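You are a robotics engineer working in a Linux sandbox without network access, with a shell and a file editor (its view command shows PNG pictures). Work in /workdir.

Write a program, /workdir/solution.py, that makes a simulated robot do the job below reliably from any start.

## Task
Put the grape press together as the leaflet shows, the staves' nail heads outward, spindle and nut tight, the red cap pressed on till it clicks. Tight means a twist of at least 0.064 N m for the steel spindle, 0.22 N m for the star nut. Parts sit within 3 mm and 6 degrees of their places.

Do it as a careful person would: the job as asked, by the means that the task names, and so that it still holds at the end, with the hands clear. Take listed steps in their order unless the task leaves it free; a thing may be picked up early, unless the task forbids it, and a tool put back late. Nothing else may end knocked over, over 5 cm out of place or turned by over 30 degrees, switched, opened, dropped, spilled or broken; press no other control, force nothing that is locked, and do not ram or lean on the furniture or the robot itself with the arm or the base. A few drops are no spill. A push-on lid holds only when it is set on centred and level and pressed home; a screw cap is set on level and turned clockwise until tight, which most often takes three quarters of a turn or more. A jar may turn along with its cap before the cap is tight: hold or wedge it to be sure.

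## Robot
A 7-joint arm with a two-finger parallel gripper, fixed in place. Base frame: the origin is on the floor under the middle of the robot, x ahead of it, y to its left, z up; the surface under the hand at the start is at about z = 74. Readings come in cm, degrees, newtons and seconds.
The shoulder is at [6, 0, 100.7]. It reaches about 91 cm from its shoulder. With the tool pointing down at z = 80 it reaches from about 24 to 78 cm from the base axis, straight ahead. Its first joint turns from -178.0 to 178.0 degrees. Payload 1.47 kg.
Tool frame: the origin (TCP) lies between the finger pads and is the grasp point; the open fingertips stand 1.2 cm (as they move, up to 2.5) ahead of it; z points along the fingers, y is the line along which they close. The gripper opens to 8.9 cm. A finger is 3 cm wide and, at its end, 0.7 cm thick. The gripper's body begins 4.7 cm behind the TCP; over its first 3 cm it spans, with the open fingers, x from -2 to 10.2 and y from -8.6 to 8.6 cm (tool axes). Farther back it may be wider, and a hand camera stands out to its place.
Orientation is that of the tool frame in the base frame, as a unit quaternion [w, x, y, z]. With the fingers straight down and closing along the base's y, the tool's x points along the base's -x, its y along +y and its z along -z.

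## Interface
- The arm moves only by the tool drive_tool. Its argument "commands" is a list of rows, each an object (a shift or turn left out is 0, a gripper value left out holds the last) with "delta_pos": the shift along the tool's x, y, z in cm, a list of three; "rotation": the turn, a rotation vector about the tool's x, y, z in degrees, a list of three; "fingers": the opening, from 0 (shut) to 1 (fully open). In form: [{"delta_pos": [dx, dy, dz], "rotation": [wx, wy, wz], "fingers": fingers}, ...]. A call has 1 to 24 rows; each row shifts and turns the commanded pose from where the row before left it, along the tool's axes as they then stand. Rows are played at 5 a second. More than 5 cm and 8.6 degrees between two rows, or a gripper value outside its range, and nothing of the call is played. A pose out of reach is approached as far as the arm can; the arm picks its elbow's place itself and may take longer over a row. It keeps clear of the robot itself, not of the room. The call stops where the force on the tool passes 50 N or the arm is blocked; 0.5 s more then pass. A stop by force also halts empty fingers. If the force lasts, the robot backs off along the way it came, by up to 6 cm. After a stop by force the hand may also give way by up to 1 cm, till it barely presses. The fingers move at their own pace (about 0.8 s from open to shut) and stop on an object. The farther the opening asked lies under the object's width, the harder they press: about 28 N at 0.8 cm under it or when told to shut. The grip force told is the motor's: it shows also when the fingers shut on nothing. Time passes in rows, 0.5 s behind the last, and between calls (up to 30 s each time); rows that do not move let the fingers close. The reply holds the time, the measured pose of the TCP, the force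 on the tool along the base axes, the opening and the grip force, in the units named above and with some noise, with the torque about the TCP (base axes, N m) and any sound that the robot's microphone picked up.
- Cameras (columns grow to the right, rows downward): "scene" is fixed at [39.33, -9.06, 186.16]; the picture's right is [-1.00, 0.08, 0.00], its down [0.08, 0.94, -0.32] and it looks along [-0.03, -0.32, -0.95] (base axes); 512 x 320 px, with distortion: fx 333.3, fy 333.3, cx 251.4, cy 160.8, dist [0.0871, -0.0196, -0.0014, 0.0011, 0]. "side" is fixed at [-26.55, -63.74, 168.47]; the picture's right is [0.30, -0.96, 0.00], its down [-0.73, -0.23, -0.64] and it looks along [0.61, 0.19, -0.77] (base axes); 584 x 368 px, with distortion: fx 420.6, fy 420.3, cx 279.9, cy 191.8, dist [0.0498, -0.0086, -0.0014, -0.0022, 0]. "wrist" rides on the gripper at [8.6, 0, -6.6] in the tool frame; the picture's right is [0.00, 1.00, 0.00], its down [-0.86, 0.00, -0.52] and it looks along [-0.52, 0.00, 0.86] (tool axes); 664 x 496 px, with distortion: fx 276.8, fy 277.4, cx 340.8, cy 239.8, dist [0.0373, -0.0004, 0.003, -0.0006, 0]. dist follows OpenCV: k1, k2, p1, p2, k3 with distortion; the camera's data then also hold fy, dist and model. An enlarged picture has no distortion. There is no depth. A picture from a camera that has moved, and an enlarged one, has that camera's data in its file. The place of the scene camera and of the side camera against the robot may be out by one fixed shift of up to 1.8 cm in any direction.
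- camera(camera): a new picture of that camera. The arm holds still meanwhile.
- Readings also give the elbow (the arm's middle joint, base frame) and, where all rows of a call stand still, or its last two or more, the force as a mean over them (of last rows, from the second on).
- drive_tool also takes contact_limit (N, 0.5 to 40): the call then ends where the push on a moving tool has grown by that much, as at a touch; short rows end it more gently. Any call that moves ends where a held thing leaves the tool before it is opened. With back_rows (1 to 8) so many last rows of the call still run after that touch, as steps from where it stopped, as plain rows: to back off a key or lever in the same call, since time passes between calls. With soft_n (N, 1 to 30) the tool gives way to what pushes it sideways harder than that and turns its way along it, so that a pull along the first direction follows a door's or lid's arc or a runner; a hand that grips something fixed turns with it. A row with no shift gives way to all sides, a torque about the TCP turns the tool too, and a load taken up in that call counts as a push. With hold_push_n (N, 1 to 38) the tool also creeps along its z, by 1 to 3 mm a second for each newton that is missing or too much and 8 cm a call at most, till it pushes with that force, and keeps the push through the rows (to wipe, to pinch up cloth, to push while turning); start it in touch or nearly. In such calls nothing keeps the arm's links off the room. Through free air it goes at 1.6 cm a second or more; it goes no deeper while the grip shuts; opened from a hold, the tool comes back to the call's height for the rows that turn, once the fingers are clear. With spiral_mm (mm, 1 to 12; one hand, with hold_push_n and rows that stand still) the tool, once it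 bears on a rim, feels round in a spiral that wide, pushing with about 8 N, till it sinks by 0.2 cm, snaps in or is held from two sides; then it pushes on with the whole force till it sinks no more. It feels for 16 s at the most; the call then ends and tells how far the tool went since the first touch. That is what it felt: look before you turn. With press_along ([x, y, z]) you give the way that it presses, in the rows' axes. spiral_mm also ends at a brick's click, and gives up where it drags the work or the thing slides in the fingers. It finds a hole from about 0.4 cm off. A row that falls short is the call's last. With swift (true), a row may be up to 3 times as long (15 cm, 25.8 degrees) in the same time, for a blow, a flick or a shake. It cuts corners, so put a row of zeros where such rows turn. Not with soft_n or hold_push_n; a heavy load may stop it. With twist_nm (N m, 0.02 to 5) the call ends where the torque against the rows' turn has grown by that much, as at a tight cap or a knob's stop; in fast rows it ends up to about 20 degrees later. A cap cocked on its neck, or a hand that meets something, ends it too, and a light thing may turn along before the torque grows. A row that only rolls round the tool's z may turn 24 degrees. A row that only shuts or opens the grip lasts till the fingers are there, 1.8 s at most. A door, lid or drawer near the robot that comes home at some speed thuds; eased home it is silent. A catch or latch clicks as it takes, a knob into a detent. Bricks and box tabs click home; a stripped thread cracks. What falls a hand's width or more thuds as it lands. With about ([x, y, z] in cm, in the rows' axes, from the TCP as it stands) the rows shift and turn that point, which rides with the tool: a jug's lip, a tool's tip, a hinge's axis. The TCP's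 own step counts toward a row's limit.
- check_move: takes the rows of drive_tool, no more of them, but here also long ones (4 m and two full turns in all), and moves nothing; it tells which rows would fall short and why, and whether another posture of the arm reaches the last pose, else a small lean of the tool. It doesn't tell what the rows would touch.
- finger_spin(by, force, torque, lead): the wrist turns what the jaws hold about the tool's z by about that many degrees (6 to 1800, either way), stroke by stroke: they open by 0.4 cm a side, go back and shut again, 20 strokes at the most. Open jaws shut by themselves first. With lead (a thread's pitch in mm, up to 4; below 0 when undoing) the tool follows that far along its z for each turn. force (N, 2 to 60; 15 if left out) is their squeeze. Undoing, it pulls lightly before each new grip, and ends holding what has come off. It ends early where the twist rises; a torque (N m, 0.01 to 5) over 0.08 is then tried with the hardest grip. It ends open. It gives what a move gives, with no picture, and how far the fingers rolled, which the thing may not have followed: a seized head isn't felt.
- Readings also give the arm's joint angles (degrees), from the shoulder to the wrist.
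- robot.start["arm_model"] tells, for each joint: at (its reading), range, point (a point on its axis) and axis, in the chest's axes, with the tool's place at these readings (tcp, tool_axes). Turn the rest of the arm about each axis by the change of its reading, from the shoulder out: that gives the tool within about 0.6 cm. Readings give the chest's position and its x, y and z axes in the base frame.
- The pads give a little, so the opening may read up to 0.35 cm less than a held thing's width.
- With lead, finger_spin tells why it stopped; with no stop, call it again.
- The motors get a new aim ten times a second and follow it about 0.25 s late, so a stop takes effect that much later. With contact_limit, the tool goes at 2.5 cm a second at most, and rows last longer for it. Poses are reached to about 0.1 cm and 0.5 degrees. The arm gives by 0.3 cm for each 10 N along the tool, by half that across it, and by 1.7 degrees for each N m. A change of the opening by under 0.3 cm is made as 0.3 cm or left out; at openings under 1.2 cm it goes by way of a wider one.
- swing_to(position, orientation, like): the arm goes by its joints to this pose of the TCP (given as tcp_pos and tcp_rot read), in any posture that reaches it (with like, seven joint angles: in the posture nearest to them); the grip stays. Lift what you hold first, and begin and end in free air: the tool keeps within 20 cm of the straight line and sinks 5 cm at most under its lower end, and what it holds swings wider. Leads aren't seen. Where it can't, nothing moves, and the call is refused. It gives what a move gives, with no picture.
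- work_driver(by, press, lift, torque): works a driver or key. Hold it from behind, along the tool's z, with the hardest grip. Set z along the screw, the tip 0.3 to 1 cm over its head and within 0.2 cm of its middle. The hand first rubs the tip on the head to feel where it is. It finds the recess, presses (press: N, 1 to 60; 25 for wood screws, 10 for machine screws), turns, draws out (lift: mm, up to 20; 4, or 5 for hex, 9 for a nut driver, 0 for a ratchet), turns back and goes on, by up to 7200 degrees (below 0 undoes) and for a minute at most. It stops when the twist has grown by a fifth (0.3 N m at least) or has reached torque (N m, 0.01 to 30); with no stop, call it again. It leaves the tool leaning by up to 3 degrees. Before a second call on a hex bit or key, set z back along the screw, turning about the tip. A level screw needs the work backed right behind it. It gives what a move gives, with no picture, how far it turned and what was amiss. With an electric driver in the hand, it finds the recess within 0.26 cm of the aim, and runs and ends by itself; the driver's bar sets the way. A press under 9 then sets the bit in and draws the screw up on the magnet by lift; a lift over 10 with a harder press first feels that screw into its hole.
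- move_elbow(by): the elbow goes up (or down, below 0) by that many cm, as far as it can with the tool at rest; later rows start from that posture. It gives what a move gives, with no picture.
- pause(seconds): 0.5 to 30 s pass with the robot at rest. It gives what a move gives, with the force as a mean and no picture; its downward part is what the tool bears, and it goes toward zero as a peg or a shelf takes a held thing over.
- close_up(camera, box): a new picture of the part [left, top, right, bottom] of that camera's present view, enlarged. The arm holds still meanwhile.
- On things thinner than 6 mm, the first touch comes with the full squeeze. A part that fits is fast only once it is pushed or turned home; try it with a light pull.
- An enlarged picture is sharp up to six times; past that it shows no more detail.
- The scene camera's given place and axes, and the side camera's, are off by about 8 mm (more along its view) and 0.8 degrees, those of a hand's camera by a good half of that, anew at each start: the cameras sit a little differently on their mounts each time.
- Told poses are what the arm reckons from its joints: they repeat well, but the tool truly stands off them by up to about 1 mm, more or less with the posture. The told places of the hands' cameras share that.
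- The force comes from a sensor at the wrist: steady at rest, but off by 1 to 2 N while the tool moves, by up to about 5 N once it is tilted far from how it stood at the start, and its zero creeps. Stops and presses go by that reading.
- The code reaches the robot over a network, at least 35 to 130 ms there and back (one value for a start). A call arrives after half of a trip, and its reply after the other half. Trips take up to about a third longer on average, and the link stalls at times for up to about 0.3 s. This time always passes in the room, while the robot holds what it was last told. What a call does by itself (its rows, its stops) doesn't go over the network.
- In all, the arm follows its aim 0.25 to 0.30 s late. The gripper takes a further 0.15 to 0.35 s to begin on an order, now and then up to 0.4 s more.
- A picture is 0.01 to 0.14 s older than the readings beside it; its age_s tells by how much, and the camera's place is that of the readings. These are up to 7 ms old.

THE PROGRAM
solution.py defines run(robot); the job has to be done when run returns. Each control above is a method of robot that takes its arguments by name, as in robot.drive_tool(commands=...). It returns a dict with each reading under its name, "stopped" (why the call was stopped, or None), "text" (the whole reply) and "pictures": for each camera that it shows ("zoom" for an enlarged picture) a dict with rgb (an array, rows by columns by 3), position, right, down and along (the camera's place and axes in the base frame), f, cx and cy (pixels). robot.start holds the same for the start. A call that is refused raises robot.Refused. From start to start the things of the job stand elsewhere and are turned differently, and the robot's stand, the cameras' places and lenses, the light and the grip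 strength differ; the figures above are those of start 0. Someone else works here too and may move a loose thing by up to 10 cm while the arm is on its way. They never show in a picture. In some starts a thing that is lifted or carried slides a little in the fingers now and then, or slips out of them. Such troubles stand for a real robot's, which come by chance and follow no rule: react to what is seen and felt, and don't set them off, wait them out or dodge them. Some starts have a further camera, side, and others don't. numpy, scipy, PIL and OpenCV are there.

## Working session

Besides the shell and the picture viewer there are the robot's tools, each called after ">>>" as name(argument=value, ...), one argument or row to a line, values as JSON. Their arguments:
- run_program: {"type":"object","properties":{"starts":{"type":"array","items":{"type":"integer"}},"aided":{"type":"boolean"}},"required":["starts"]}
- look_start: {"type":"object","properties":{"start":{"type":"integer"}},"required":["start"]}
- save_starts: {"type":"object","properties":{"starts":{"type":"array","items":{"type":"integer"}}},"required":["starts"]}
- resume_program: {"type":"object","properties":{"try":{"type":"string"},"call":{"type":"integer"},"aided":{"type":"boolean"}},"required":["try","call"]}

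Start 0 reads:
t: 0.0
tcp_pos: [45.38, -9.1, 101.66]
tcp_rot: [0.0, 0.0, 1.0, 0.0]
ft_force: [0.0, 0.0, 0.0]
moment: [0.0, 0.0, 0.0]
gripper_width: 8.88
grip_force: 0.0
joint angles: [-40.8, -15.7, 24.8, 123.5, 6.9, 71.0, 161.0]
elbow: [4.91, 3.88, 130.21]
chest position: [-0.01, 0.01, 100.71]
chest axes: [[1.0, 0.0, 0.0], [0.0, 1.0, 0.0], [0.0, 0.0, 1.0]]
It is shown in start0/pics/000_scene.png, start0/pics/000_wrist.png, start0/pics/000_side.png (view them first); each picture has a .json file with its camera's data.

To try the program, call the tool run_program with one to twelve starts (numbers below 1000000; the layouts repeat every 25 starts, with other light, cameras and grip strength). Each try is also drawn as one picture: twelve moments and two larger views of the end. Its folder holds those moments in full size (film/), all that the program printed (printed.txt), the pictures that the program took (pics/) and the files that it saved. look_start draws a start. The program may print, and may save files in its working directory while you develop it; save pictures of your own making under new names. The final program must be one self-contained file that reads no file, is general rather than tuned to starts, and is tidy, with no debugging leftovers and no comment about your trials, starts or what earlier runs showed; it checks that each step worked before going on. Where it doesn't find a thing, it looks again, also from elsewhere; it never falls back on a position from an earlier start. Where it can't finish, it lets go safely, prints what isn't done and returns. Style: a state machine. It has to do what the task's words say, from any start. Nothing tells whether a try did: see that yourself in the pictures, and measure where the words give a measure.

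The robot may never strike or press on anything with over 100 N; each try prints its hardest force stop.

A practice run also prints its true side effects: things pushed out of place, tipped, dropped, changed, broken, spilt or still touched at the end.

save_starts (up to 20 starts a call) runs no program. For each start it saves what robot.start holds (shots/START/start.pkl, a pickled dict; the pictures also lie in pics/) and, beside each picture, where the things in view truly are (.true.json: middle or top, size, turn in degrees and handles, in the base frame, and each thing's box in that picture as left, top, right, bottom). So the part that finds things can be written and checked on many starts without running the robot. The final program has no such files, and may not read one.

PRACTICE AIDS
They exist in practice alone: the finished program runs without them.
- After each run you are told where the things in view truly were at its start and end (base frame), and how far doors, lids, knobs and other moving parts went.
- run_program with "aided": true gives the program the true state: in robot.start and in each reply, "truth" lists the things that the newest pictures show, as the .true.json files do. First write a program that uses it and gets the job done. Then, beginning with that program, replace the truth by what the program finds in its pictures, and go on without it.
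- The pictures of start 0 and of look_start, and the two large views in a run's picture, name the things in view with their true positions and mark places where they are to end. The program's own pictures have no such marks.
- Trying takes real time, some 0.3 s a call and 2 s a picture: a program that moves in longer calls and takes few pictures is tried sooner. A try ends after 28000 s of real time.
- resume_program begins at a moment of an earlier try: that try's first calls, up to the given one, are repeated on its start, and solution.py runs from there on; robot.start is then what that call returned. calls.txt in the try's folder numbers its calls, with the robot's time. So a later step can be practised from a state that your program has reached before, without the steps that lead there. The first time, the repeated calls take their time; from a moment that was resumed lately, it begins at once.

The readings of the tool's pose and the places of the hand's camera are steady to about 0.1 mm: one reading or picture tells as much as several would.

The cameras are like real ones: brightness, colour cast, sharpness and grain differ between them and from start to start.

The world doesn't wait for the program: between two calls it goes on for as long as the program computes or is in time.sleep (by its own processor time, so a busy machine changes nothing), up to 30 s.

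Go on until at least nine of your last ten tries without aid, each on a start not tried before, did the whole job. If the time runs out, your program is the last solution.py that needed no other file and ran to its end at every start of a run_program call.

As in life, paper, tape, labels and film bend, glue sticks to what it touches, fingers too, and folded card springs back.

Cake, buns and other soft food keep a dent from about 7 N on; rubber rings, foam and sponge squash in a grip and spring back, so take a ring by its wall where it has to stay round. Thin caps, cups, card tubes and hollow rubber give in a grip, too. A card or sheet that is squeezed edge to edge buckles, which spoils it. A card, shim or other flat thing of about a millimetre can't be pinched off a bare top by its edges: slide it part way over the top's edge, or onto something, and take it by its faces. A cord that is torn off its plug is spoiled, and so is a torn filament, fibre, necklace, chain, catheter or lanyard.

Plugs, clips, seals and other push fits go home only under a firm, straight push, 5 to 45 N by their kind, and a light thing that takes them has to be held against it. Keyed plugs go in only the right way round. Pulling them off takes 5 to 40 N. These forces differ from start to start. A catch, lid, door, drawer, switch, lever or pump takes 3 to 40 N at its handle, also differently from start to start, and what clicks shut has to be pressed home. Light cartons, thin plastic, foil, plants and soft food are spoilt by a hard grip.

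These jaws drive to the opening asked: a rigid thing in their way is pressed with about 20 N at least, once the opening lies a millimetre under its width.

```bash
cd /workdir; ls -laR . | head -50; for f in start0/pics/*.json; do echo $f; cat $f; echo; done; nproc; free -g; python3 -c "import numpy, scipy, cv2, PIL; print(numpy.__version__, scipy.__version__, cv2.__version__, PIL.__version__)"
```

```text
.:
total 16
drwxr-xr-x  4 agent agent 4096 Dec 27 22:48 .
drwxr-xr-x 22 root  root  4096 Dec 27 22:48 ..
drwxr-xr-x  2 agent agent 4096 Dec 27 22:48 pics
drwxr-xr-x  3 agent agent 4096 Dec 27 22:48 start0

./pics:
total 8
drwxr-xr-x 2 agent agent 4096 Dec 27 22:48 .
drwxr-xr-x 4 agent agent 4096 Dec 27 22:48 ..

./start0:
total 12
drwxr-xr-x 3 agent agent 4096 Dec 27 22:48 .
drwxr-xr-x 4 agent agent 4096 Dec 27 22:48 ..
drwxr-xr-x 2 agent agent 4096 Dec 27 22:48 pics

./start0/pics:
total 1012
drwxr-xr-x 2 agent agent   4096 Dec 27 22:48 .
drwxr-xr-x 3 agent agent   4096 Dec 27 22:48 ..
-rw-r--r-- 1 agent agent    274 Jan  1  1970 000_scene.json
-rw-r--r-- 1 agent agent 264686 Jan  1  1970 000_scene.png
-rw-r--r-- 1 agent agent    278 Jan  1  1970 000_side.json
-rw-r--r-- 1 agent agent 305514 Jan  1  1970 000_side.png
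-rw-r--r-- 1 agent agent    268 Jan  1  1970 000_wrist.json
-rw-r--r-- 1 agent agent 439875 Jan  1  1970 000_wrist.png
start0/pics/000_scene.json
{"position": [39.33, -9.06, 186.16], "right": [-0.9966, 0.0827, 0.0], "down": [0.0784, 0.945, -0.3176], "along": [-0.0263, -0.3166, -0.9482], "f": 333.3, "cx": 251.4, "cy": 160.8, "fy": 333.3, "dist": [0.0871, -0.0196, -0.0014, 0.0011, 0], "model": "radial", "age_s": 0.079}
start0/pics/000_side.json
{"position": [-26.55, -63.74, 168.47], "right": [0.2964, -0.9551, 0.0], "down": [-0.7333, -0.2276, -0.6407], "along": [0.6119, 0.1899, -0.7678], "f": 420.6, "cx": 279.9, "cy": 191.8, "fy": 420.3, "dist": [0.0498, -0.0086, -0.0014, -0.0022, 0], "model": "radial", "age_s": 0.078}
start0/pics/000_wrist.json
{"position": [36.86, -9.1, 108.42], "right": [0.0029, 1.0, -0.0008], "down": [0.856, -0.002, 0.517], "along": [0.517, -0.0021, -0.8561], "f": 276.8, "cx": 340.8, "cy": 239.8, "fy": 277.4, "dist": [0.0373, -0.0004, 0.003, -0.0006, 0], "model": "radial", "age_s": 0.079}
2
               total        used        free      shared  buff/cache   available
Mem:               3           0           3           0           0           3
Swap:              0           0           0
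2.3.5 1.16.1 4.12.0 12.3.0
```

View /workdir/start0/pics/000_scene.png

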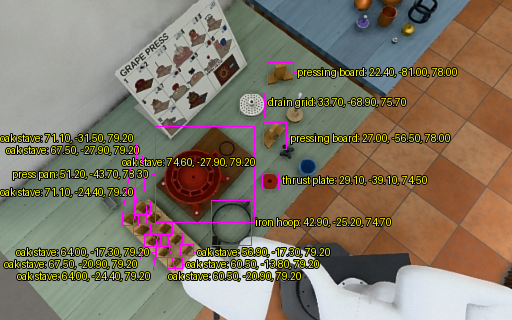

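View /workdir/start0/pics/000_wrist.png

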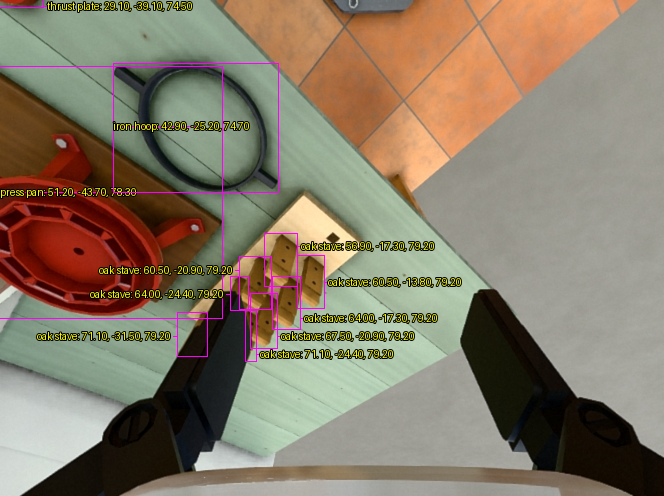

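View /workdir/start0/pics/000_side.png

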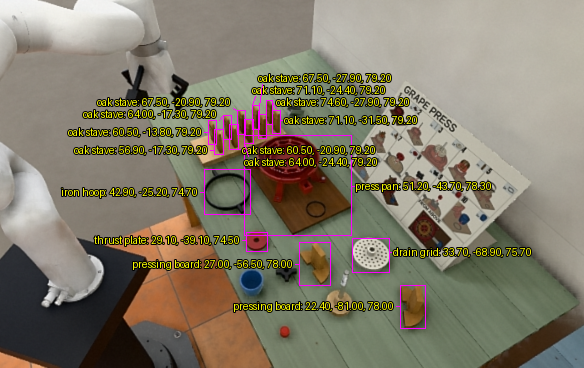

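>>> save_starts(
  starts=[0,1,2,3,4,5,6,7,8,9,10,11],
)

```text
shots/0: start.pkl, pics/000_scene.true.json, pics/000_wrist.true.json, pics/000_side.true.json
shots/1: start.pkl, pics/000_scene.true.json, pics/000_wrist.true.json, pics/000_side.true.json
shots/2: start.pkl, pics/000_scene.true.json, pics/000_wrist.true.json, pics/000_side.true.json
shots/3: start.pkl, pics/000_scene.true.json, pics/000_wrist.true.json, pics/000_side.true.json
shots/4: start.pkl, pics/000_scene.true.json, pics/000_wrist.true.json, pics/000_side.true.json
shots/5: start.pkl, pics/000_scene.true.json, pics/000_wrist.true.json, pics/000_side.true.json
shots/6: start.pkl, pics/000_scene.true.json, pics/000_wrist.true.json, pics/000_side.true.json
shots/7: start.pkl, pics/000_scene.true.json, pics/000_wrist.true.json, pics/000_side.true.json
shots/8: start.pkl, pics/000_scene.true.json, pics/000_wrist.true.json, pics/000_side.true.json
shots/9: start.pkl, pics/000_scene.true.json, pics/000_wrist.true.json, pics/000_side.true.json
shots/10: start.pkl, pics/000_scene.true.json, pics/000_wrist.true.json, pics/000_side.true.json
shots/11: start.pkl, pics/000_scene.true.json, pics/000_wrist.true.json, pics/000_side.true.json
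```

>>> look_start(
  start=1,
)

```text
t: 0.0
tcp_pos: [18.66, 48.74, 109.61]
tcp_rot: [0.0, 0.0, 1.0, 0.0]
ft_force: [0.0, 0.0, 0.0]
moment: [0.0, 0.0, 0.0]
gripper_width: 8.88
grip_force: 0.1
joint angles: [75.1, 5.4, 0.4, 89.3, 0.0, 85.3, -104.5]
elbow: [8.01, 7.72, 129.41]
chest position: [-0.02, 0.01, 100.7]
chest axes: [[1.0, 0.0002, 0.0], [-0.0002, 1.0, 0.0], [0.0, 0.0, 1.0]]
pictures: runs/002_start1/pics/000_scene.png, runs/002_start1/pics/000_wrist.png, runs/002_start1/pics/000_side.png
```

```bash
cd /workdir; ls -R shots/0 runs; cat shots/0/pics/000_scene.true.json; echo; python3 -c "
import pickle
d=pickle.load(open('shots/0/start.pkl','rb'))
for k,v in d.items():
    if k=='pictures':
        for c,p in v.items():
            print(c,{a:(b if a!='rgb' else b.shape) for a,b in p.items()})
    else: print(k,':',v)
"
```

```text
runs:
002_start1

runs/002_start1:
pics

runs/002_start1/pics:
000_scene.json
000_scene.png
000_side.json
000_side.png
000_wrist.json
000_wrist.png

shots/0:
pics
start.pkl

shots/0/pics:
000_scene.json
000_scene.png
000_scene.true.json
000_side.json
000_side.png
000_side.true.json
000_wrist.json
000_wrist.png
000_wrist.true.json
{"time_s": 0.0, "things": [{"name": "press pan", "centre": [51.2, -43.7, 78.3], "size": [29.8, 19.6, 8.6], "yaw": -134.0, "tilt": 0, "foot_top_z": [74.0, 82.6], "box": [155, 126, 254, 222]}, {"name": "oak stave", "centre": [60.5, -13.8, 79.2], "size": [2.8, 1.1, 8.8], "yaw": -135.0, "tilt": 0, "foot_top_z": [74.8, 83.6], "box": [167, 257, 182, 268]}, {"name": "oak stave", "centre": [64.0, -17.3, 79.2], "size": [2.8, 1.1, 8.8], "yaw": -135.0, "tilt": 0, "foot_top_z": [74.8, 83.6], "box": [156, 246, 171, 257]}, {"name": "oak stave", "centre": [67.5, -20.9, 79.2], "size": [2.8, 1.1, 8.8], "yaw": -135.0, "tilt":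 0, "foot_top_z": [74.8, 83.6], "box": [144, 234, 160, 246]}, {"name": "oak stave", "centre": [71.1, -24.4, 79.2], "size": [2.8, 1.1, 8.8], "yaw": -135.0, "tilt": 0, "foot_top_z": [74.8, 83.6], "box": [133, 223, 150, 235]}, {"name": "oak stave", "centre": [74.6, -27.9, 79.2], "size": [2.8, 1.1, 8.8], "yaw": -135.0, "tilt": 0, "foot_top_z": [74.8, 83.6], "box": [122, 213, 138, 225]}, {"name": "oak stave", "centre": [56.9, -17.3, 79.2], "size": [2.8, 1.1, 8.8], "yaw": -135.0, "tilt": 0, "foot_top_z": [74.8, 83.6], "box": [180, 244, 193, 255]}, {"name": "oak stave", "centre": [60.5, -20.9, 79.2], "size": [2.8, 1.1, 8.8], "yaw": -135.0, "tilt": 0, "foot_top_z": [74.8, 83.6], "box": [168, 233, 182, 245]}, {"name": "oak stave", "centre": [64.0, -24.4, 79.2], "size": [2.8, 1.1, 8.8], "yaw": -135.0, "tilt": 0, "foot_top_z": [74.8, 83.6], "box": [157, 221, 172, 234]}, {"name": "oak stave", "centre": [67.5, -27.9, 79.2], "size": [2.8, 1.1, 8.8], "yaw": -135.0, "tilt": 0, "foot_top_z": [74.8, 83.6], "box": [146, 211, 161, 223]}, {"name": "oak stave", "centre": [71.1, -31.5, 79.2], "size": [2.8, 1.1, 8.8], "yaw": -135.0, "tilt": 0, "foot_top_z": [74.8, 83.6], "box": [134, 201, 150, 214]}, {"name": "drain grid", "centre": [33.7, -68.9, 75.7], "size": [9.4, 9.4, 3.4], "yaw": 89.0, "tilt": 0, "foot_top_z": [74.0, 77.4], "box": [239, 93, 264, 117]}, {"name": "iron hoop", "centre": [42.9, -25.2, 74.7], "size": [18.8, 13.4, 1.4], "yaw": -131.0, "tilt": 0, "foot_top_z": [74.0, 75.4], "box": [211, 200, 251, 245]}, {"name": "pressing board", "centre": [27.0, -56.5, 78.0], "size": [10.2, 5.0, 8.0], "yaw": -133.0, "tilt": 0, "foot_top_z": [74.0, 82.0], "box": [263, 122, 286, 149]}, {"name": "pressing board", "centre": [22.4, -81.0, 78.0], "size": [10.2, 5.0, 8.0], "yaw": -168.0, "tilt": 0, "foot_top_z":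 [74.0, 82.0], "box": [267, 62, 293, 85]}, {"name": "thrust plate", "centre": [29.1, -39.1, 74.5], "size": [5.6, 5.3, 1.0], "yaw": -119.0, "tilt": 0, "foot_top_z": [74.0, 75.0], "box": [262, 173, 278, 189]}]}
stopped : None
text : t: 0.0
tcp_pos: [45.38, -9.1, 101.66]
tcp_rot: [0.0, 0.0, 1.0, 0.0]
ft_force: [0.0, 0.0, 0.0]
moment: [0.0, 0.0, 0.0]
gripper_width: 8.88
grip_force: 0.0
joint angles: [-40.8, -15.7, 24.8, 123.5, 6.9, 71.0, 161.0]
elbow: [4.91, 3.88, 130.21]
chest position: [-0.01, 0.01, 100.71]
chest axes: [[1.0, 0.0, 0.0], [0.0, 1.0, 0.0], [0.0, 0.0, 1.0]]
t : 0.0
tcp_pos : [45.38, -9.1, 101.66]
tcp_rot : [0.0, 0.0, 1.0, 0.0]
ft_force : [0.0, 0.0, 0.0]
moment : [0.0, 0.0, 0.0]
gripper_width : 8.88
grip_force : 0.0
joint angles : [-40.8, -15.7, 24.8, 123.5, 6.9, 71.0, 161.0]
elbow : [4.91, 3.88, 130.21]
chest position : [-0.01, 0.01, 100.71]
chest axes : [[1.0, 0.0, 0.0], [0.0, 1.0, 0.0], [0.0, 0.0, 1.0]]
scene {'position': array([ 39.33,  -9.06, 186.16]), 'right': array([-0.9966,  0.0827,  0.    ]), 'down': array([ 0.0784,  0.945 , -0.3176]), 'along': array([-0.0263, -0.3166, -0.9482]), 'f': 333.3, 'cx': 251.4, 'cy': 160.8, 'fy': 333.3, 'dist': array([ 0.0871, -0.0196, -0.0014,  0.0011,  0.    ]), 'model': 'radial', 'age_s': 0.079, 'rgb': (320, 512, 3)}
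wrist {'position': array([ 36.86,  -9.1 , 108.42]), 'right': array([ 2.9e-03,  1.0e+00, -8.0e-04]), 'down': array([ 0.856, -0.002,  0.517]), 'along': array([ 0.517 , -0.0021, -0.8561]), 'f': 276.8, 'cx': 340.8, 'cy': 239.8, 'fy': 277.4, 'dist': array([ 0.0373, -0.0004,  0.003 , -0.0006,  0.    ]), 'model': 'radial', 'age_s': 0.079, 'rgb': (496, 664, 3)}
side {'position': array([-26.55, -63.74, 168.47]), 'right': array([ 0.2964, -0.9551,  0.    ]), 'down': array([-0.7333, -0.2276, -0.6407]), 'along': array([ 0.6119,  0.1899, -0.7678]), 'f': 420.6, 'cx': 279.9, 'cy': 191.8, 'fy': 420.3, 'dist': array([ 0.0498, -0.0086, -0.0014, -0.0022,  0.    ]), 'model': 'radial', 'age_s': 0.078, 'rgb': (368, 584, 3)}
arm_model : {'at': [-40.76, -15.73, 24.81, 123.48, 6.91, 70.97, 161.01], 'range': [[-175.0, 175.0], [-116.0, 118.0], [-175.0, 175.0], [-3.0, 181.0], [-175.0, 175.0], [-95.0, 178.0], [-175.0, 175.0]], 'point': [[6.0, 0.0, 0.0], [6.0, 0.0, 0.0], [-0.02, 5.19, 28.2], [4.9, 3.86, 29.49], [38.18, -6.63, 25.61], [38.18, -6.63, 25.61], [45.37, -9.11, 15.92]], 'axis': [[0.0, 0.0, 1.0], [0.6528, 0.7575, 0.0], [-0.2054, 0.177, 0.9626], [0.2866, 0.9513, -0.1138], [0.8938, -0.3082, -0.3257], [0.326, 0.9454, 0.0], [0.0003, -0.0001, -1.0]], 'slides': [False, False, False, False, False, False, False], 'tcp': [45.37, -9.11, 0.94], 'tool_axes': [[-1.0, 0.0006, -0.0003], [0.0006, 1.0, -0.0001], [0.0003, -0.0001, -1.0]]}
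```

View /workdir/runs/002_start1/pics/000_scene.png

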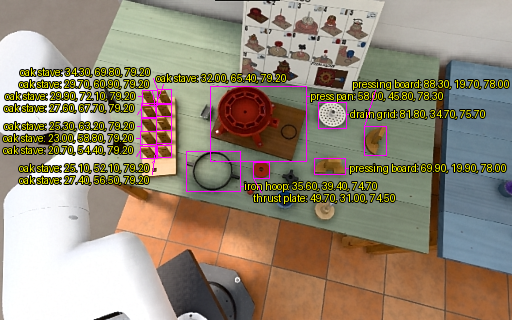

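View /workdir/runs/002_start1/pics/000_wrist.png

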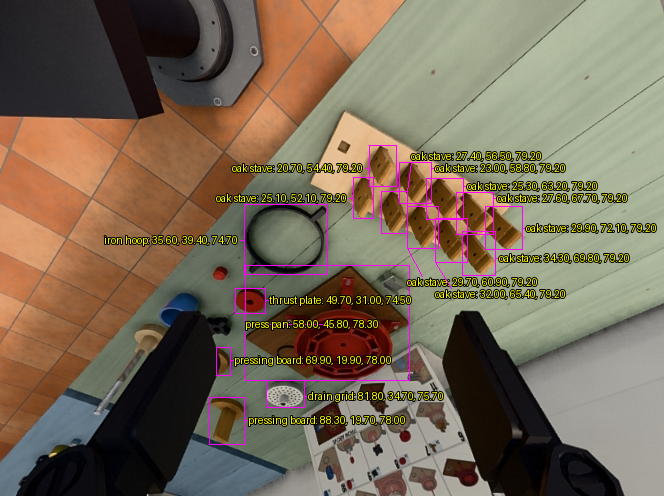

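View /workdir/runs/002_start1/pics/000_side.png

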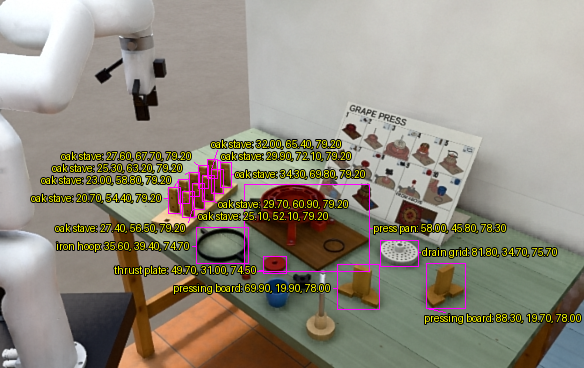

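```bash
cd /workdir; cat > solution.py <<'EOF'
import numpy as np
def run(robot):
    print(robot.start['text'])
    for cam, box in [("scene",[115,0,250,135]),("scene",[115,30,185,100]),("scene",[170,0,250,70]),("scene",[140,70,215,135]),("scene",[185,40,255,110]),
                     ("side",[350,80,535,275]),("side",[370,80,465,175]),("side",[440,130,535,225]),("side",[350,130,445,225]),("side",[400,180,495,275]),
                     ("side",[195,90,355,240]),("side",[230,220,440,350]),("scene",[230,50,330,200])]:
        r = robot.close_up(camera=cam, box=box)
        print(r['text'])
        print({k:(v if k!='rgb' else v.shape) for k,v in r['pictures']['zoom'].items()})
EOF
```

```text
(no output)
```

>>> run_program(
  starts=[0],
  aided=true,
)

```text
start 0: the program ran to its end; ended at 1 s after 13 calls; force stops 0; side effects: none; picture: runs/003_start0/film.png
truly, at the start (base frame, cm): press pan middle [51.2, -43.7, 78.3], turned -134.0 degrees; oak stave middle [60.5, -13.8, 79.2], turned -135.0 degrees; oak stave middle [64.0, -17.3, 79.2], turned -135.0 degrees; oak stave middle [67.5, -20.9, 79.2], turned -135.0 degrees; oak stave middle [71.1, -24.4, 79.2], turned -135.0 degrees; oak stave middle [74.6, -27.9, 79.2], turned -135.0 degrees; oak stave middle [56.9, -17.3, 79.2], turned -135.0 degrees; oak stave middle [60.5, -20.9, 79.2], turned -135.0 degrees; oak stave middle [64.0, -24.4, 79.2], turned -135.0 degrees; oak stave middle [67.5, -27.9, 79.2], turned -135.0 degrees; oak stave middle [71.1, -31.5, 79.2], turned -135.0 degrees; drain grid middle [33.7, -68.9, 75.7], turned 89.0 degrees; iron hoop middle [42.9, -25.2, 74.7], turned -131.0 degrees; pressing board middle [27.0, -56.5, 78.0], turned -133.0 degrees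; pressing board middle [22.4, -81.0, 78.0], turned -168.0 degrees; thrust plate middle [29.1, -39.1, 74.5], turned -119.0 degrees
truly, at the end (base frame, cm): press pan middle [51.2, -43.7, 78.3], turned -134.0 degrees; oak stave middle [60.5, -13.8, 79.2], turned -135.0 degrees; oak stave middle [64.0, -17.3, 79.2], turned -135.0 degrees; oak stave middle [67.5, -20.9, 79.2], turned -135.0 degrees; oak stave middle [71.1, -24.4, 79.2], turned -135.0 degrees; oak stave middle [74.6, -27.9, 79.2], turned -135.0 degrees; oak stave middle [56.9, -17.3, 79.2], turned -135.0 degrees; oak stave middle [60.5, -20.9, 79.2], turned -135.0 degrees; oak stave middle [64.0, -24.4, 79.2], turned -135.0 degrees; oak stave middle [67.5, -27.9, 79.2], turned -135.0 degrees; oak stave middle [71.1, -31.5, 79.2], turned -135.0 degrees; drain grid middle [33.7, -68.9, 75.7], turned 89.0 degrees; iron hoop middle [42.9, -25.2, 74.7], turned -131.0 degrees; pressing board middle [27.0, -56.5, 78.0], turned -133.0 degrees; pressing board middle [22.4, -81.0, 78.0], turned -168.0 degrees; thrust plate middle [29.1, -39.1, 74.5], turned -119.0 degrees
 'f': 1550.7, 'cx': 401.3, 'cy': 555.0, 'age_s': 0.065, 'rgb': (320, 512, 3)}
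1.92 times; it has an f, cx and cy of its own
{'position': array([-26.55, -63.74, 168.47]), 'right': array([ 0.2964, -0.9551,  0.    ]), 'down': array([-0.7333, -0.2276, -0.6407]), 'along': array([ 0.6119,  0.1899, -0.7678]), 'f': 805.5, 'cx': 6.9, 'cy': 213.0, 'age_s': 0.067, 'rgb': (372, 584, 3)}
3.93 times; it has an f, cx and cy of its own
{'position': array([-26.55, -63.74, 168.47]), 'right': array([ 0.2964, -0.9551,  0.    ]), 'down': array([-0.7333, -0.2276, -0.6407]), 'along': array([ 0.6119,  0.1899, -0.7678]), 'f': 1654.6, 'cx': -246.4, 'cy': 437.3, 'age_s': 0.093, 'rgb': (372, 584, 3)}
3.94 times; it has an f, cx and cy of its own
{'position': array([-26.55, -63.74, 168.47]), 'right': array([ 0.2964, -0.9551,  0.    ]), 'down': array([-0.7333, -0.2276, -0.6407]), 'along': array([ 0.6119,  0.1899, -0.7678]), 'f': 1657.5, 'cx': -518.1, 'cy': 241.6, 'age_s': 0.086, 'rgb': (372, 584, 3)}
3.92 times; it has an f, cx and cy of its own
{'position': array([-26.55, -63.74, 168.47]), 'right': array([ 0.2964, -0.9551,  0.    ]), 'down': array([-0.7333, -0.2276, -0.6407]), 'along': array([ 0.6119,  0.1899, -0.7678]), 'f': 1650.3, 'cx': -167.8, 'cy': 241.8, 'age_s': 0.08, 'rgb': (372, 584, 3)}
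3.93 times; it has an f, cx and cy of its own
{'position': array([-26.55, -63.74, 168.47]), 'right': array([ 0.2964, -0.9551,  0.    ]), 'down': array([-0.7333, -0.2276, -0.6407]), 'along': array([ 0.6119,  0.1899, -0.7678]), 'f': 1651.7, 'cx': -361.6, 'cy': 46.0, 'age_s': 0.073, 'rgb': (372, 584, 3)}
2.49 times; it has an f, cx and cy of its own
{'position': array([-26.55, -63.74, 168.47]), 'right': array([ 0.2964, -0.9551,  0.    ]), 'down': array([-0.7333, -0.2276, -0.6407]), 'along': array([ 0.6119,  0.1899, -0.7678]), 'f': 1045.5, 'cx': 303.7, 'cy': 252.2, 'age_s': 0.076, 'rgb': (372, 584, 3)}
2.79 times; it has an f, cx and cy of its own
{'position': array([-26.55, -63.74, 168.47]), 'right': array([ 0.2964, -0.9551,  0.    ]), 'down': array([-0.7333, -0.2276, -0.6407]), 'along': array([ 0.6119,  0.1899, -0.7678]), 'f': 1174.3, 'cx': 139.0, 'cy': -73.0, 'age_s': 0.069, 'rgb': (372, 584, 3)}
2.15 times; it has an f, cx and cy of its own
{'position': array([ 39.33,  -9.06, 186.16]), 'right': array([-0.9966,  0.0827,  0.    ]), 'down': array([ 0.0784,  0.945 , -0.3176]), 'along': array([-0.0263, -0.3166, -0.9482]), 'f': 716.6, 'cx': 194.9, 'cy': 235.7, 'age_s': 0.063, 'rgb': (320, 512, 3)}
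```

```bash
cd /workdir; ls -R runs/003_start0; cat runs/003_start0/calls.txt
```

```text
runs/003_start0:
calls.txt
film
film.png
pics
printed.txt
solution.py

runs/003_start0/film:
00_0s.png
01_0s.png
02_0s.png
03_0s.png
04_0s.png
05_0s.png
06_1s.png
07_1s.png
08_1s.png
09_1s.png
10_1s.png
11_1s.png

runs/003_start0/pics:
000_scene.json
000_scene.png
000_side.json
000_side.png
000_wrist.json
000_wrist.png
001_zoom.json
001_zoom.png
002_zoom.json
002_zoom.png
003_zoom.json
003_zoom.png
004_zoom.json
004_zoom.png
005_zoom.json
005_zoom.png
006_zoom.json
006_zoom.png
007_zoom.json
007_zoom.png
008_zoom.json
008_zoom.png
009_zoom.json
009_zoom.png
010_zoom.json
010_zoom.png
011_zoom.json
011_zoom.png
012_zoom.json
012_zoom.png
013_zoom.json
013_zoom.png
1 0.1 s close_up
2 0.1 s close_up
3 0.2 s close_up
4 0.2 s close_up
5 0.3 s close_up
6 0.4 s close_up
7 0.5 s close_up
8 0.5 s close_up
9 0.6 s close_up
10 0.6 s close_up
11 0.7 s close_up
12 0.8 s close_up
13 0.8 s close_up
```

View /workdir/runs/003_start0/film.png

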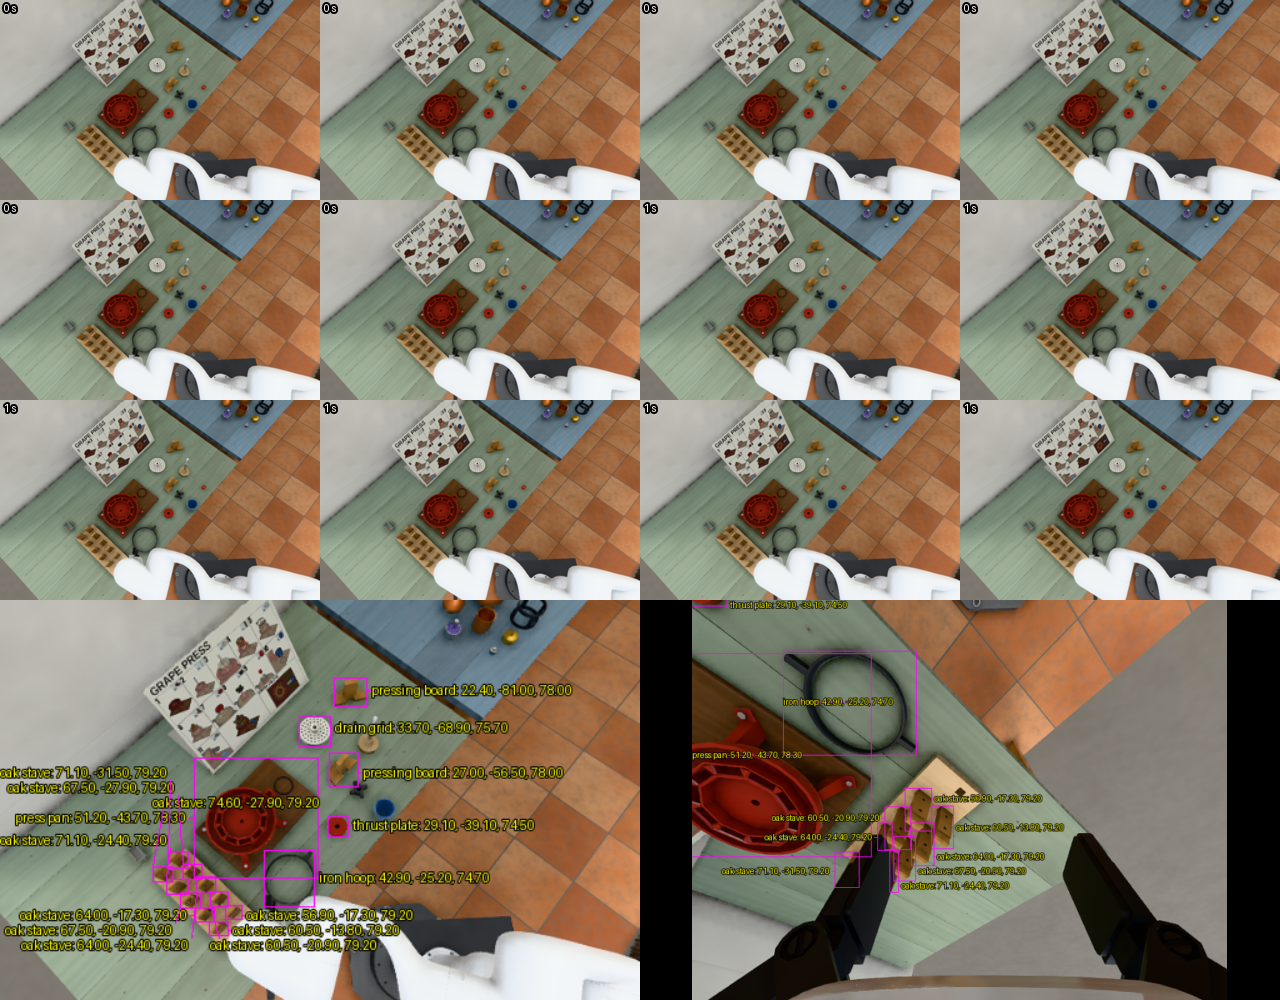

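View /workdir/runs/003_start0/pics/006_zoom.png

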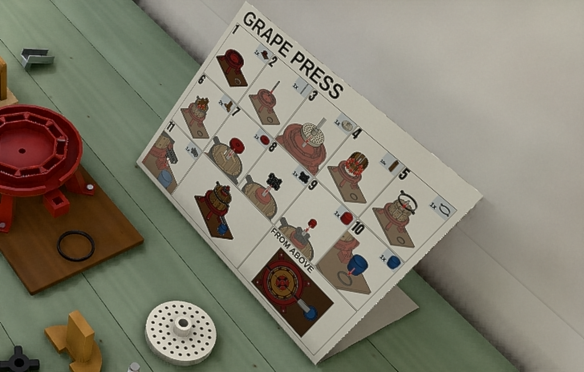

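View /workdir/runs/003_start0/pics/007_zoom.png

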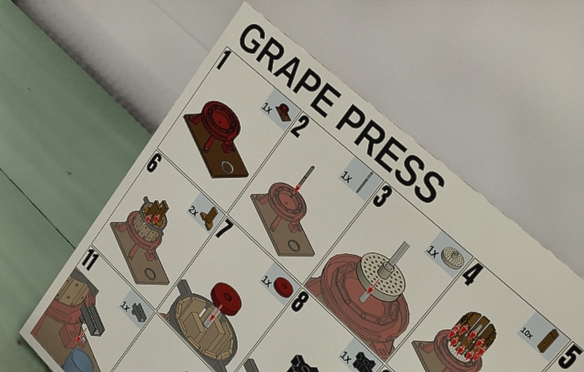

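View /workdir/runs/003_start0/pics/010_zoom.png

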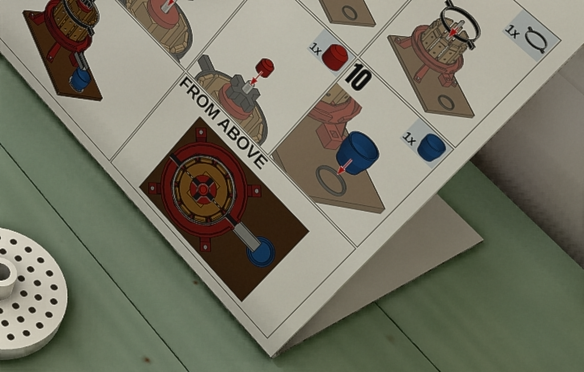

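View /workdir/runs/003_start0/pics/011_zoom.png

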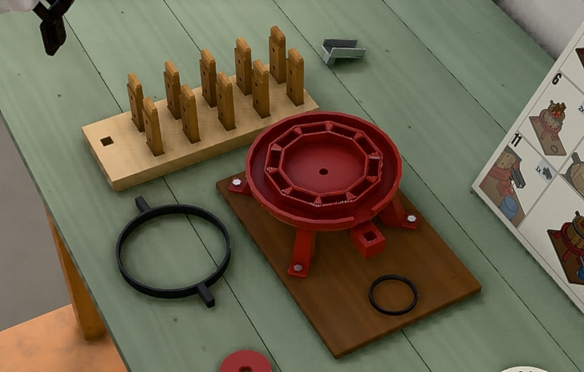

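View /workdir/runs/003_start0/pics/012_zoom.png

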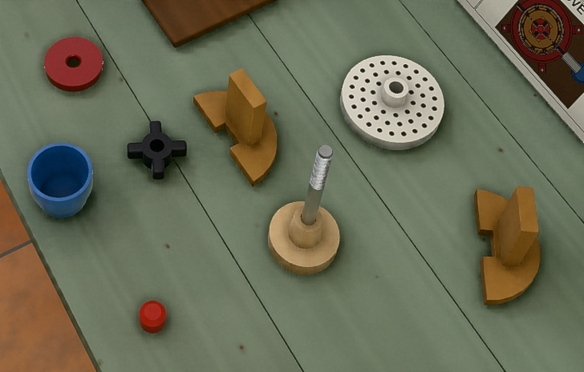

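```bash
cd /workdir; mkdir -p tmp; python3 -c "
import pickle, numpy as np, cv2, json
ims=[]
for s in range(12):
    d=pickle.load(open(f'shots/{s}/start.pkl','rb'))
    print(s,d['tcp_pos'],d['tcp_rot'],d['joint angles'],d['chest position'],list(d['pictures']),[ (p['rgb'].shape, round(p['f'])) for p in d['pictures'].values()], d['pictures']['scene']['position'], d['arm_model']['point'][0], d['gripper_width'])
    im=d['pictures']['scene']['rgb']
    im=cv2.resize(im,(512,320))
    cv2.putText(im,str(s),(5,20),0,0.7,(255,255,0),2)
    ims.append(im)
    t=json.load(open(f'shots/{s}/pics/000_scene.true.json'))
    for th in t['things']:
        if th['name']!='oak stave': print('    ',th['name'],th['centre'],th['size'],th['yaw'],th['tilt'])
    st=[th for th in t['things'] if th['name']=='oak stave']
    print('     staves',len(st),[th['yaw'] for th in st],st[0]['centre'],st[-1]['centre'],st[0]['size'])
m=np.vstack([np.hstack(ims[i*3:i*3+3]) for i in range(4)])
cv2.imwrite('tmp/m.png',m[:,:,::-1])
"
```

```text
0 [45.38, -9.1, 101.66] [0.0, 0.0, 1.0, 0.0] [-40.8, -15.7, 24.8, 123.5, 6.9, 71.0, 161.0] [-0.01, 0.01, 100.71] ['scene', 'wrist', 'side'] [((320, 512, 3), 333), ((496, 664, 3), 277), ((368, 584, 3), 421)] [ 39.33  -9.06 186.16] [6.0, 0.0, 0.0] 8.88
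     press pan [51.2, -43.7, 78.3] [29.8, 19.6, 8.6] -134.0 0
     drain grid [33.7, -68.9, 75.7] [9.4, 9.4, 3.4] 89.0 0
     iron hoop [42.9, -25.2, 74.7] [18.8, 13.4, 1.4] -131.0 0
     pressing board [27.0, -56.5, 78.0] [10.2, 5.0, 8.0] -133.0 0
     pressing board [22.4, -81.0, 78.0] [10.2, 5.0, 8.0] -168.0 0
     thrust plate [29.1, -39.1, 74.5] [5.6, 5.3, 1.0] -119.0 0
     staves 10 [-135.0, -135.0, -135.0, -135.0, -135.0, -135.0, -135.0, -135.0, -135.0, -135.0] [60.5, -13.8, 79.2] [71.1, -31.5, 79.2] [2.8, 1.1, 8.8]
1 [18.66, 48.74, 109.61] [0.0, 0.0, 1.0, 0.0] [75.1, 5.4, 0.4, 89.3, 0.0, 85.3, -104.5] [-0.02, 0.01, 100.7] ['scene', 'wrist', 'side'] [((320, 512, 3), 312), ((496, 664, 3), 277), ((368, 584, 3), 507)] [ 31.39   6.07 174.55] [6.0, 0.0, 0.0] 8.88
     press pan [58.0, 45.8, 78.3] [29.8, 19.6, 8.6] -50.0 0
     drain grid [81.8, 34.7, 75.7] [9.4, 9.4, 3.4] -44.0 0
     iron hoop [35.6, 39.4, 74.7] [18.8, 13.4, 1.4] -48.0 0
     pressing board [69.9, 19.9, 78.0] [10.2, 5.0, 8.0] -34.0 0
     pressing board [88.3, 19.7, 78.0] [10.2, 5.0, 8.0] 31.0 0
     thrust plate [49.7, 31.0, 74.5] [5.6, 5.3, 1.0] -53.0 0
     staves 10 [-27.0, -27.0, -27.0, -27.0, -27.0, -27.0, -27.0, -27.0, -27.0, -27.0] [20.7, 54.4, 79.2] [34.3, 69.8, 79.2] [2.8, 1.1, 8.8]
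2 [36.79, 13.71, 106.53] [0.0, 0.001, 1.0, 0.0] [62.0, -32.5, -28.4, 126.4, -14.9, 83.1, -140.7] [-0.01, 0.01, 100.7] ['scene', 'wrist', 'side'] [((320, 512, 3), 294), ((496, 664, 3), 277), ((368, 584, 3), 465)] [ 36.82 -24.04 188.16] [6.0, 0.0, 0.0] 8.88
     press pan [68.0, 2.5, 78.3] [29.8, 19.6, 8.6] -95.0 0
     drain grid [72.2, -25.0, 75.7] [9.4, 9.4, 3.4] -110.0 0
     iron hoop [47.8, 4.9, 74.7] [18.8, 13.4, 1.4] -87.0 0
     pressing board [57.9, -21.1, 78.0] [10.2, 5.0, 8.0] -89.0 0
     pressing board [72.4, -41.7, 78.0] [10.2, 5.0, 8.0] 128.0 0
     thrust plate [50.4, -29.6, 74.5] [5.6, 5.3, 1.0] 12.0 0
     staves 10 [-80.0, -80.0, -80.0, -80.0, -80.0, -80.0, -80.0, -80.0, -80.0, -80.0] [47.5, 29.2, 79.2] [68.1, 27.6, 79.2] [2.8, 1.1, 8.8]
3 [45.92, 5.83, 101.82] [0.0, 0.0, 1.0, 0.0] [51.4, -18.7, -37.9, 123.2, -11.9, 72.1, -161.3] [-0.01, -0.0, 100.71] ['scene', 'wrist', 'side'] [((320, 512, 3), 245), ((496, 664, 3), 277), ((368, 584, 3), 390)] [ 37.51   4.41 179.48] [6.0, 0.0, 0.0] 8.89
     press pan [49.7, 42.0, 78.3] [29.8, 19.6, 8.6] -52.0 0
     drain grid [73.5, 26.4, 75.7] [9.4, 9.4, 3.4] -58.0 0
     iron hoop [31.2, 30.3, 74.7] [18.8, 13.4, 1.4] -37.0 0
     pressing board [68.1, -0.4, 78.0] [10.2, 5.0, 8.0] -28.0 0
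     pressing board [82.1, 15.0, 78.0] [10.2, 5.0, 8.0] -152.0 0
     thrust plate [61.6, 21.3, 74.5] [5.6, 5.3, 1.0] 129.0 0
     staves 10 [-62.0, -62.0, -62.0, -62.0, -62.0, -62.0, -62.0, -62.0, -62.0, -62.0] [19.3, 59.1, 79.2] [39.3, 64.1, 79.2] [2.8, 1.1, 8.8]
4 [41.33, 21.67, 101.77] [0.001, 0.0, 1.0, 0.0] [51.4, -13.0, -18.0, 121.5, -4.3, 70.8, -144.8] [0.01, -0.01, 100.69] ['scene', 'wrist', 'side'] [((320, 512, 3), 419), ((496, 664, 3), 277), ((368, 584, 3), 487)] [ 16.6    7.25 217.8 ] [6.0, 0.0, 0.0] 8.87
     press pan [57.5, 6.4, 78.3] [29.8, 19.6, 8.6] -94.0 0
     drain grid [67.6, -23.6, 75.7] [9.4, 9.4, 3.4] -87.0 0
     iron hoop [38.2, 17.5, 74.7] [18.8, 13.4, 1.4] -86.0 0
     pressing board [54.7, -19.2, 78.0] [10.2, 5.0, 8.0] -157.0 0
     pressing board [56.0, -32.8, 78.0] [10.2, 5.0, 8.0] -123.0 0
     thrust plate [39.7, -1.6, 74.5] [5.6, 5.3, 1.0] -75.0 0
     staves 10 [-80.0, -80.0, -80.0, -80.0, -80.0, -80.0, -80.0, -80.0, -80.0, -80.0] [47.0, 41.0, 79.2] [67.6, 39.7, 79.2] [2.8, 1.1, 8.8]
5 [41.36, 33.74, 105.88] [0.0, 0.0, 1.0, 0.0] [41.9, 1.8, 1.8, 99.8, -0.1, 78.5, -136.3] [-0.0, 0.01, 100.71] ['scene', 'wrist', 'side'] [((320, 512, 3), 375), ((496, 664, 3), 277), ((368, 584, 3), 407)] [ 23.47  20.54 181.23] [6.0, 0.0, 0.0] 8.89
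     press pan [46.4, 49.7, 78.3] [29.8, 19.6, 8.6] -44.0 0
     drain grid [68.2, 30.5, 75.7] [9.4, 9.4, 3.4] -111.0 0
     iron hoop [28.7, 39.4, 74.7] [18.8, 13.4, 1.4] -37.0 0
     pressing board [61.1, 22.0, 78.0] [10.2, 5.0, 8.0] -41.0 0
     pressing board [71.9, 7.7, 78.0] [10.2, 5.0, 8.0] -132.0 0
     thrust plate [46.0, 28.3, 74.5] [5.6, 5.3, 1.0] -65.0 0
     staves 10 [-45.0, -45.0, -45.0, -45.0, -45.0, -45.0, -45.0, -45.0, -45.0, -45.0] [18.6, 57.7, 79.2] [36.3, 68.4, 79.2] [2.8, 1.1, 8.8]
6 [41.21, -15.63, 102.33] [0.0, 0.0, 1.0, 0.0] [-37.0, -18.4, 11.4, 125.9, 3.8, 72.2, 152.7] [0.01, -0.0, 100.69] ['scene', 'wrist', 'side'] [((320, 512, 3), 342), ((496, 664, 3), 277), ((368, 584, 3), 507)] [ 31.79  -9.45 182.85] [6.0, 0.0, 0.0] 8.88
     press pan [62.1, 0.9, 78.3] [29.8, 19.6, 8.6] -87.0 0
     drain grid [62.5, -23.9, 75.7] [9.4, 9.4, 3.4] 112.0 0
     iron hoop [40.2, 8.0, 74.7] [18.8, 13.4, 1.4] -80.0 0
     pressing board [43.8, -26.0, 78.0] [10.2, 5.0, 8.0] -177.0 0
     pressing board [59.5, -39.4, 78.0] [10.2, 5.0, 8.0] 84.0 0
     thrust plate [44.5, -16.1, 74.5] [5.6, 5.3, 1.0] -79.0 0
     staves 10 [-90.0, -90.0, -90.0, -90.0, -90.0, -90.0, -90.0, -90.0, -90.0, -90.0] [44.6, 30.2, 79.2] [64.7, 25.3, 79.2] [2.8, 1.1, 8.8]
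7 [38.07, -28.71, 100.18] [0.0, 0.0, 1.0, 0.0] [-43.4, -8.6, 1.5, 120.6, 0.2, 68.1, 138.0] [0.01, 0.0, 100.69] ['scene', 'wrist', 'side'] [((320, 512, 3), 243), ((496, 664, 3), 277), ((368, 584, 3), 507)] [ 34.91 -27.27 178.23] [6.0, 0.0, 0.0] 8.89
     press pan [60.2, -6.5, 78.3] [29.8, 19.6, 8.6] -97.0 0
     drain grid [59.9, -44.5, 75.7] [9.4, 9.4, 3.4] 65.0 0
     iron hoop [35.1, -3.5, 74.7] [18.8, 13.4, 1.4] 1.0 0
     pressing board [30.1, -38.2, 78.0] [10.2, 5.0, 8.0] 40.0 0
     pressing board [68.7, -31.3, 78.0] [10.2, 5.0, 8.0] 23.0 0
     thrust plate [36.1, -16.5, 74.5] [5.6, 5.3, 1.0] 2.0 0
     staves 10 [-86.0, -86.0, -86.0, -86.0, -86.0, -86.0, -86.0, -86.0, -86.0, -86.0] [40.3, 24.1, 79.2] [60.6, 20.7, 79.2] [2.8, 1.1, 8.8]
8 [45.59, 9.09, 104.96] [0.0, 0.0, 1.0, 0.0] [89.9, -35.5, -58.9, 116.3, -29.9, 84.7, -140.6] [-0.0, -0.0, 100.7] ['scene', 'wrist', 'side'] [((320, 512, 3), 275), ((496, 664, 3), 277), ((368, 584, 3), 507)] [ 52.6  -40.29 177.1 ] [6.0, 0.0, 0.0] 8.89
     press pan [68.7, 1.3, 78.3] [29.8, 19.6, 8.6] -91.0 0
     drain grid [74.6, -34.1, 75.7] [9.4, 9.4, 3.4] -86.0 0
     iron hoop [48.5, 8.0, 74.7] [18.8, 13.4, 1.4] -83.0 0
     pressing board [49.2, -28.8, 78.0] [10.2, 5.0, 8.0] 13.0 0
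     pressing board [60.4, -43.4, 78.0] [10.2, 5.0, 8.0] 91.0 0
     thrust plate [53.1, -9.4, 74.5] [5.6, 5.3, 1.0] -111.0 0
     staves 10 [-92.0, -92.0, -92.0, -92.0, -92.0, -92.0, -92.0, -92.0, -92.0, -92.0] [47.1, 28.5, 79.2] [66.9, 22.8, 79.2] [2.8, 1.1, 8.8]
9 [37.66, 10.89, 108.47] [-0.001, -0.001, 1.0, 0.002] [69.0, -36.6, -35.2, 122.9, -19.9, 88.5, -140.0] [0.01, 0.0, 100.7] ['scene', 'wrist', 'side'] [((320, 512, 3), 419), ((496, 664, 3), 277), ((368, 584, 3), 388)] [ -2.72  37.5  209.14] [6.0, 0.0, 0.0] 8.88
     press pan [39.5, 47.7, 78.3] [29.8, 19.6, 8.6] -44.0 0
     drain grid [65.0, 31.1, 75.7] [9.4, 9.4, 3.4] -50.0 0
     iron hoop [21.3, 39.0, 74.7] [18.8, 13.4, 1.4] -41.0 0
     pressing board [55.7, 25.5, 78.0] [10.2, 5.0, 8.0] -41.0 0
     pressing board [75.1, 20.1, 78.0] [10.2, 5.0, 8.0] -1.0 0
     thrust plate [35.1, 20.0, 74.5] [5.6, 5.3, 1.0] 166.0 0
     staves 10 [-47.0, -47.0, -47.0, -47.0, -47.0, -47.0, -47.0, -47.0, -47.0, -47.0] [8.6, 60.7, 79.2] [26.6, 70.7, 79.2] [2.8, 1.1, 8.8]
10 [40.1, 35.27, 105.32] [0.0, 0.001, 1.0, -0.001] [44.6, 2.2, 1.4, 100.2, -0.1, 77.7, -133.8] [0.02, -0.0, 100.69] ['scene', 'wrist', 'side'] [((320, 512, 3), 419), ((496, 664, 3), 277), ((368, 584, 3), 377)] [ 11.22   7.18 210.53] [6.0, 0.0, 0.0] 8.88
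     press pan [45.1, 54.4, 78.3] [29.8, 19.6, 8.6] -41.0 0
     drain grid [65.1, 37.5, 75.7] [9.4, 9.4, 3.4] -18.0 0
     iron hoop [25.2, 42.9, 74.7] [18.8, 13.4, 1.4] -41.0 0
     pressing board [58.4, 25.3, 78.0] [10.2, 5.0, 8.0] -176.0 0
     pressing board [71.6, 14.3, 78.0] [10.2, 5.0, 8.0] -140.0 0
     thrust plate [40.9, 16.7, 74.5] [5.6, 5.3, 1.0] -30.0 0
     staves 10 [-45.0, -45.0, -45.0, -45.0, -45.0, -45.0, -45.0, -45.0, -45.0, -45.0] [13.8, 60.5, 79.2] [31.5, 71.1, 79.2] [2.8, 1.1, 8.8]
11 [32.16, 40.11, 100.14] [0.0, 0.0, 1.0, 0.001] [56.8, 0.5, 0.1, 110.7, 0.1, 68.8, -123.2] [0.01, 0.02, 100.69] ['scene', 'wrist', 'side'] [((320, 512, 3), 277), ((496, 664, 3), 277), ((368, 584, 3), 376)] [ 50.39  -0.99 181.84] [6.0, 0.0, 0.0] 8.88
     press pan [57.5, 33.3, 78.3] [29.8, 19.6, 8.6] -43.0 0
     drain grid [75.6, 20.6, 75.7] [9.4, 9.4, 3.4] -48.0 0
     iron hoop [34.8, 25.2, 74.7] [18.8, 13.4, 1.4] -43.0 0
     pressing board [67.5, 11.2, 78.0] [10.2, 5.0, 8.0] -54.0 0
     pressing board [84.7, 10.0, 78.0] [10.2, 5.0, 8.0] 71.0 0
     thrust plate [46.7, 15.5, 74.5] [5.6, 5.3, 1.0] -87.0 0
     staves 10 [-34.0, -34.0, -34.0, -34.0, -34.0, -34.0, -34.0, -34.0, -34.0, -34.0] [27.0, 48.6, 79.2] [42.3, 62.4, 79.2] [2.8, 1.1, 8.8]
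```

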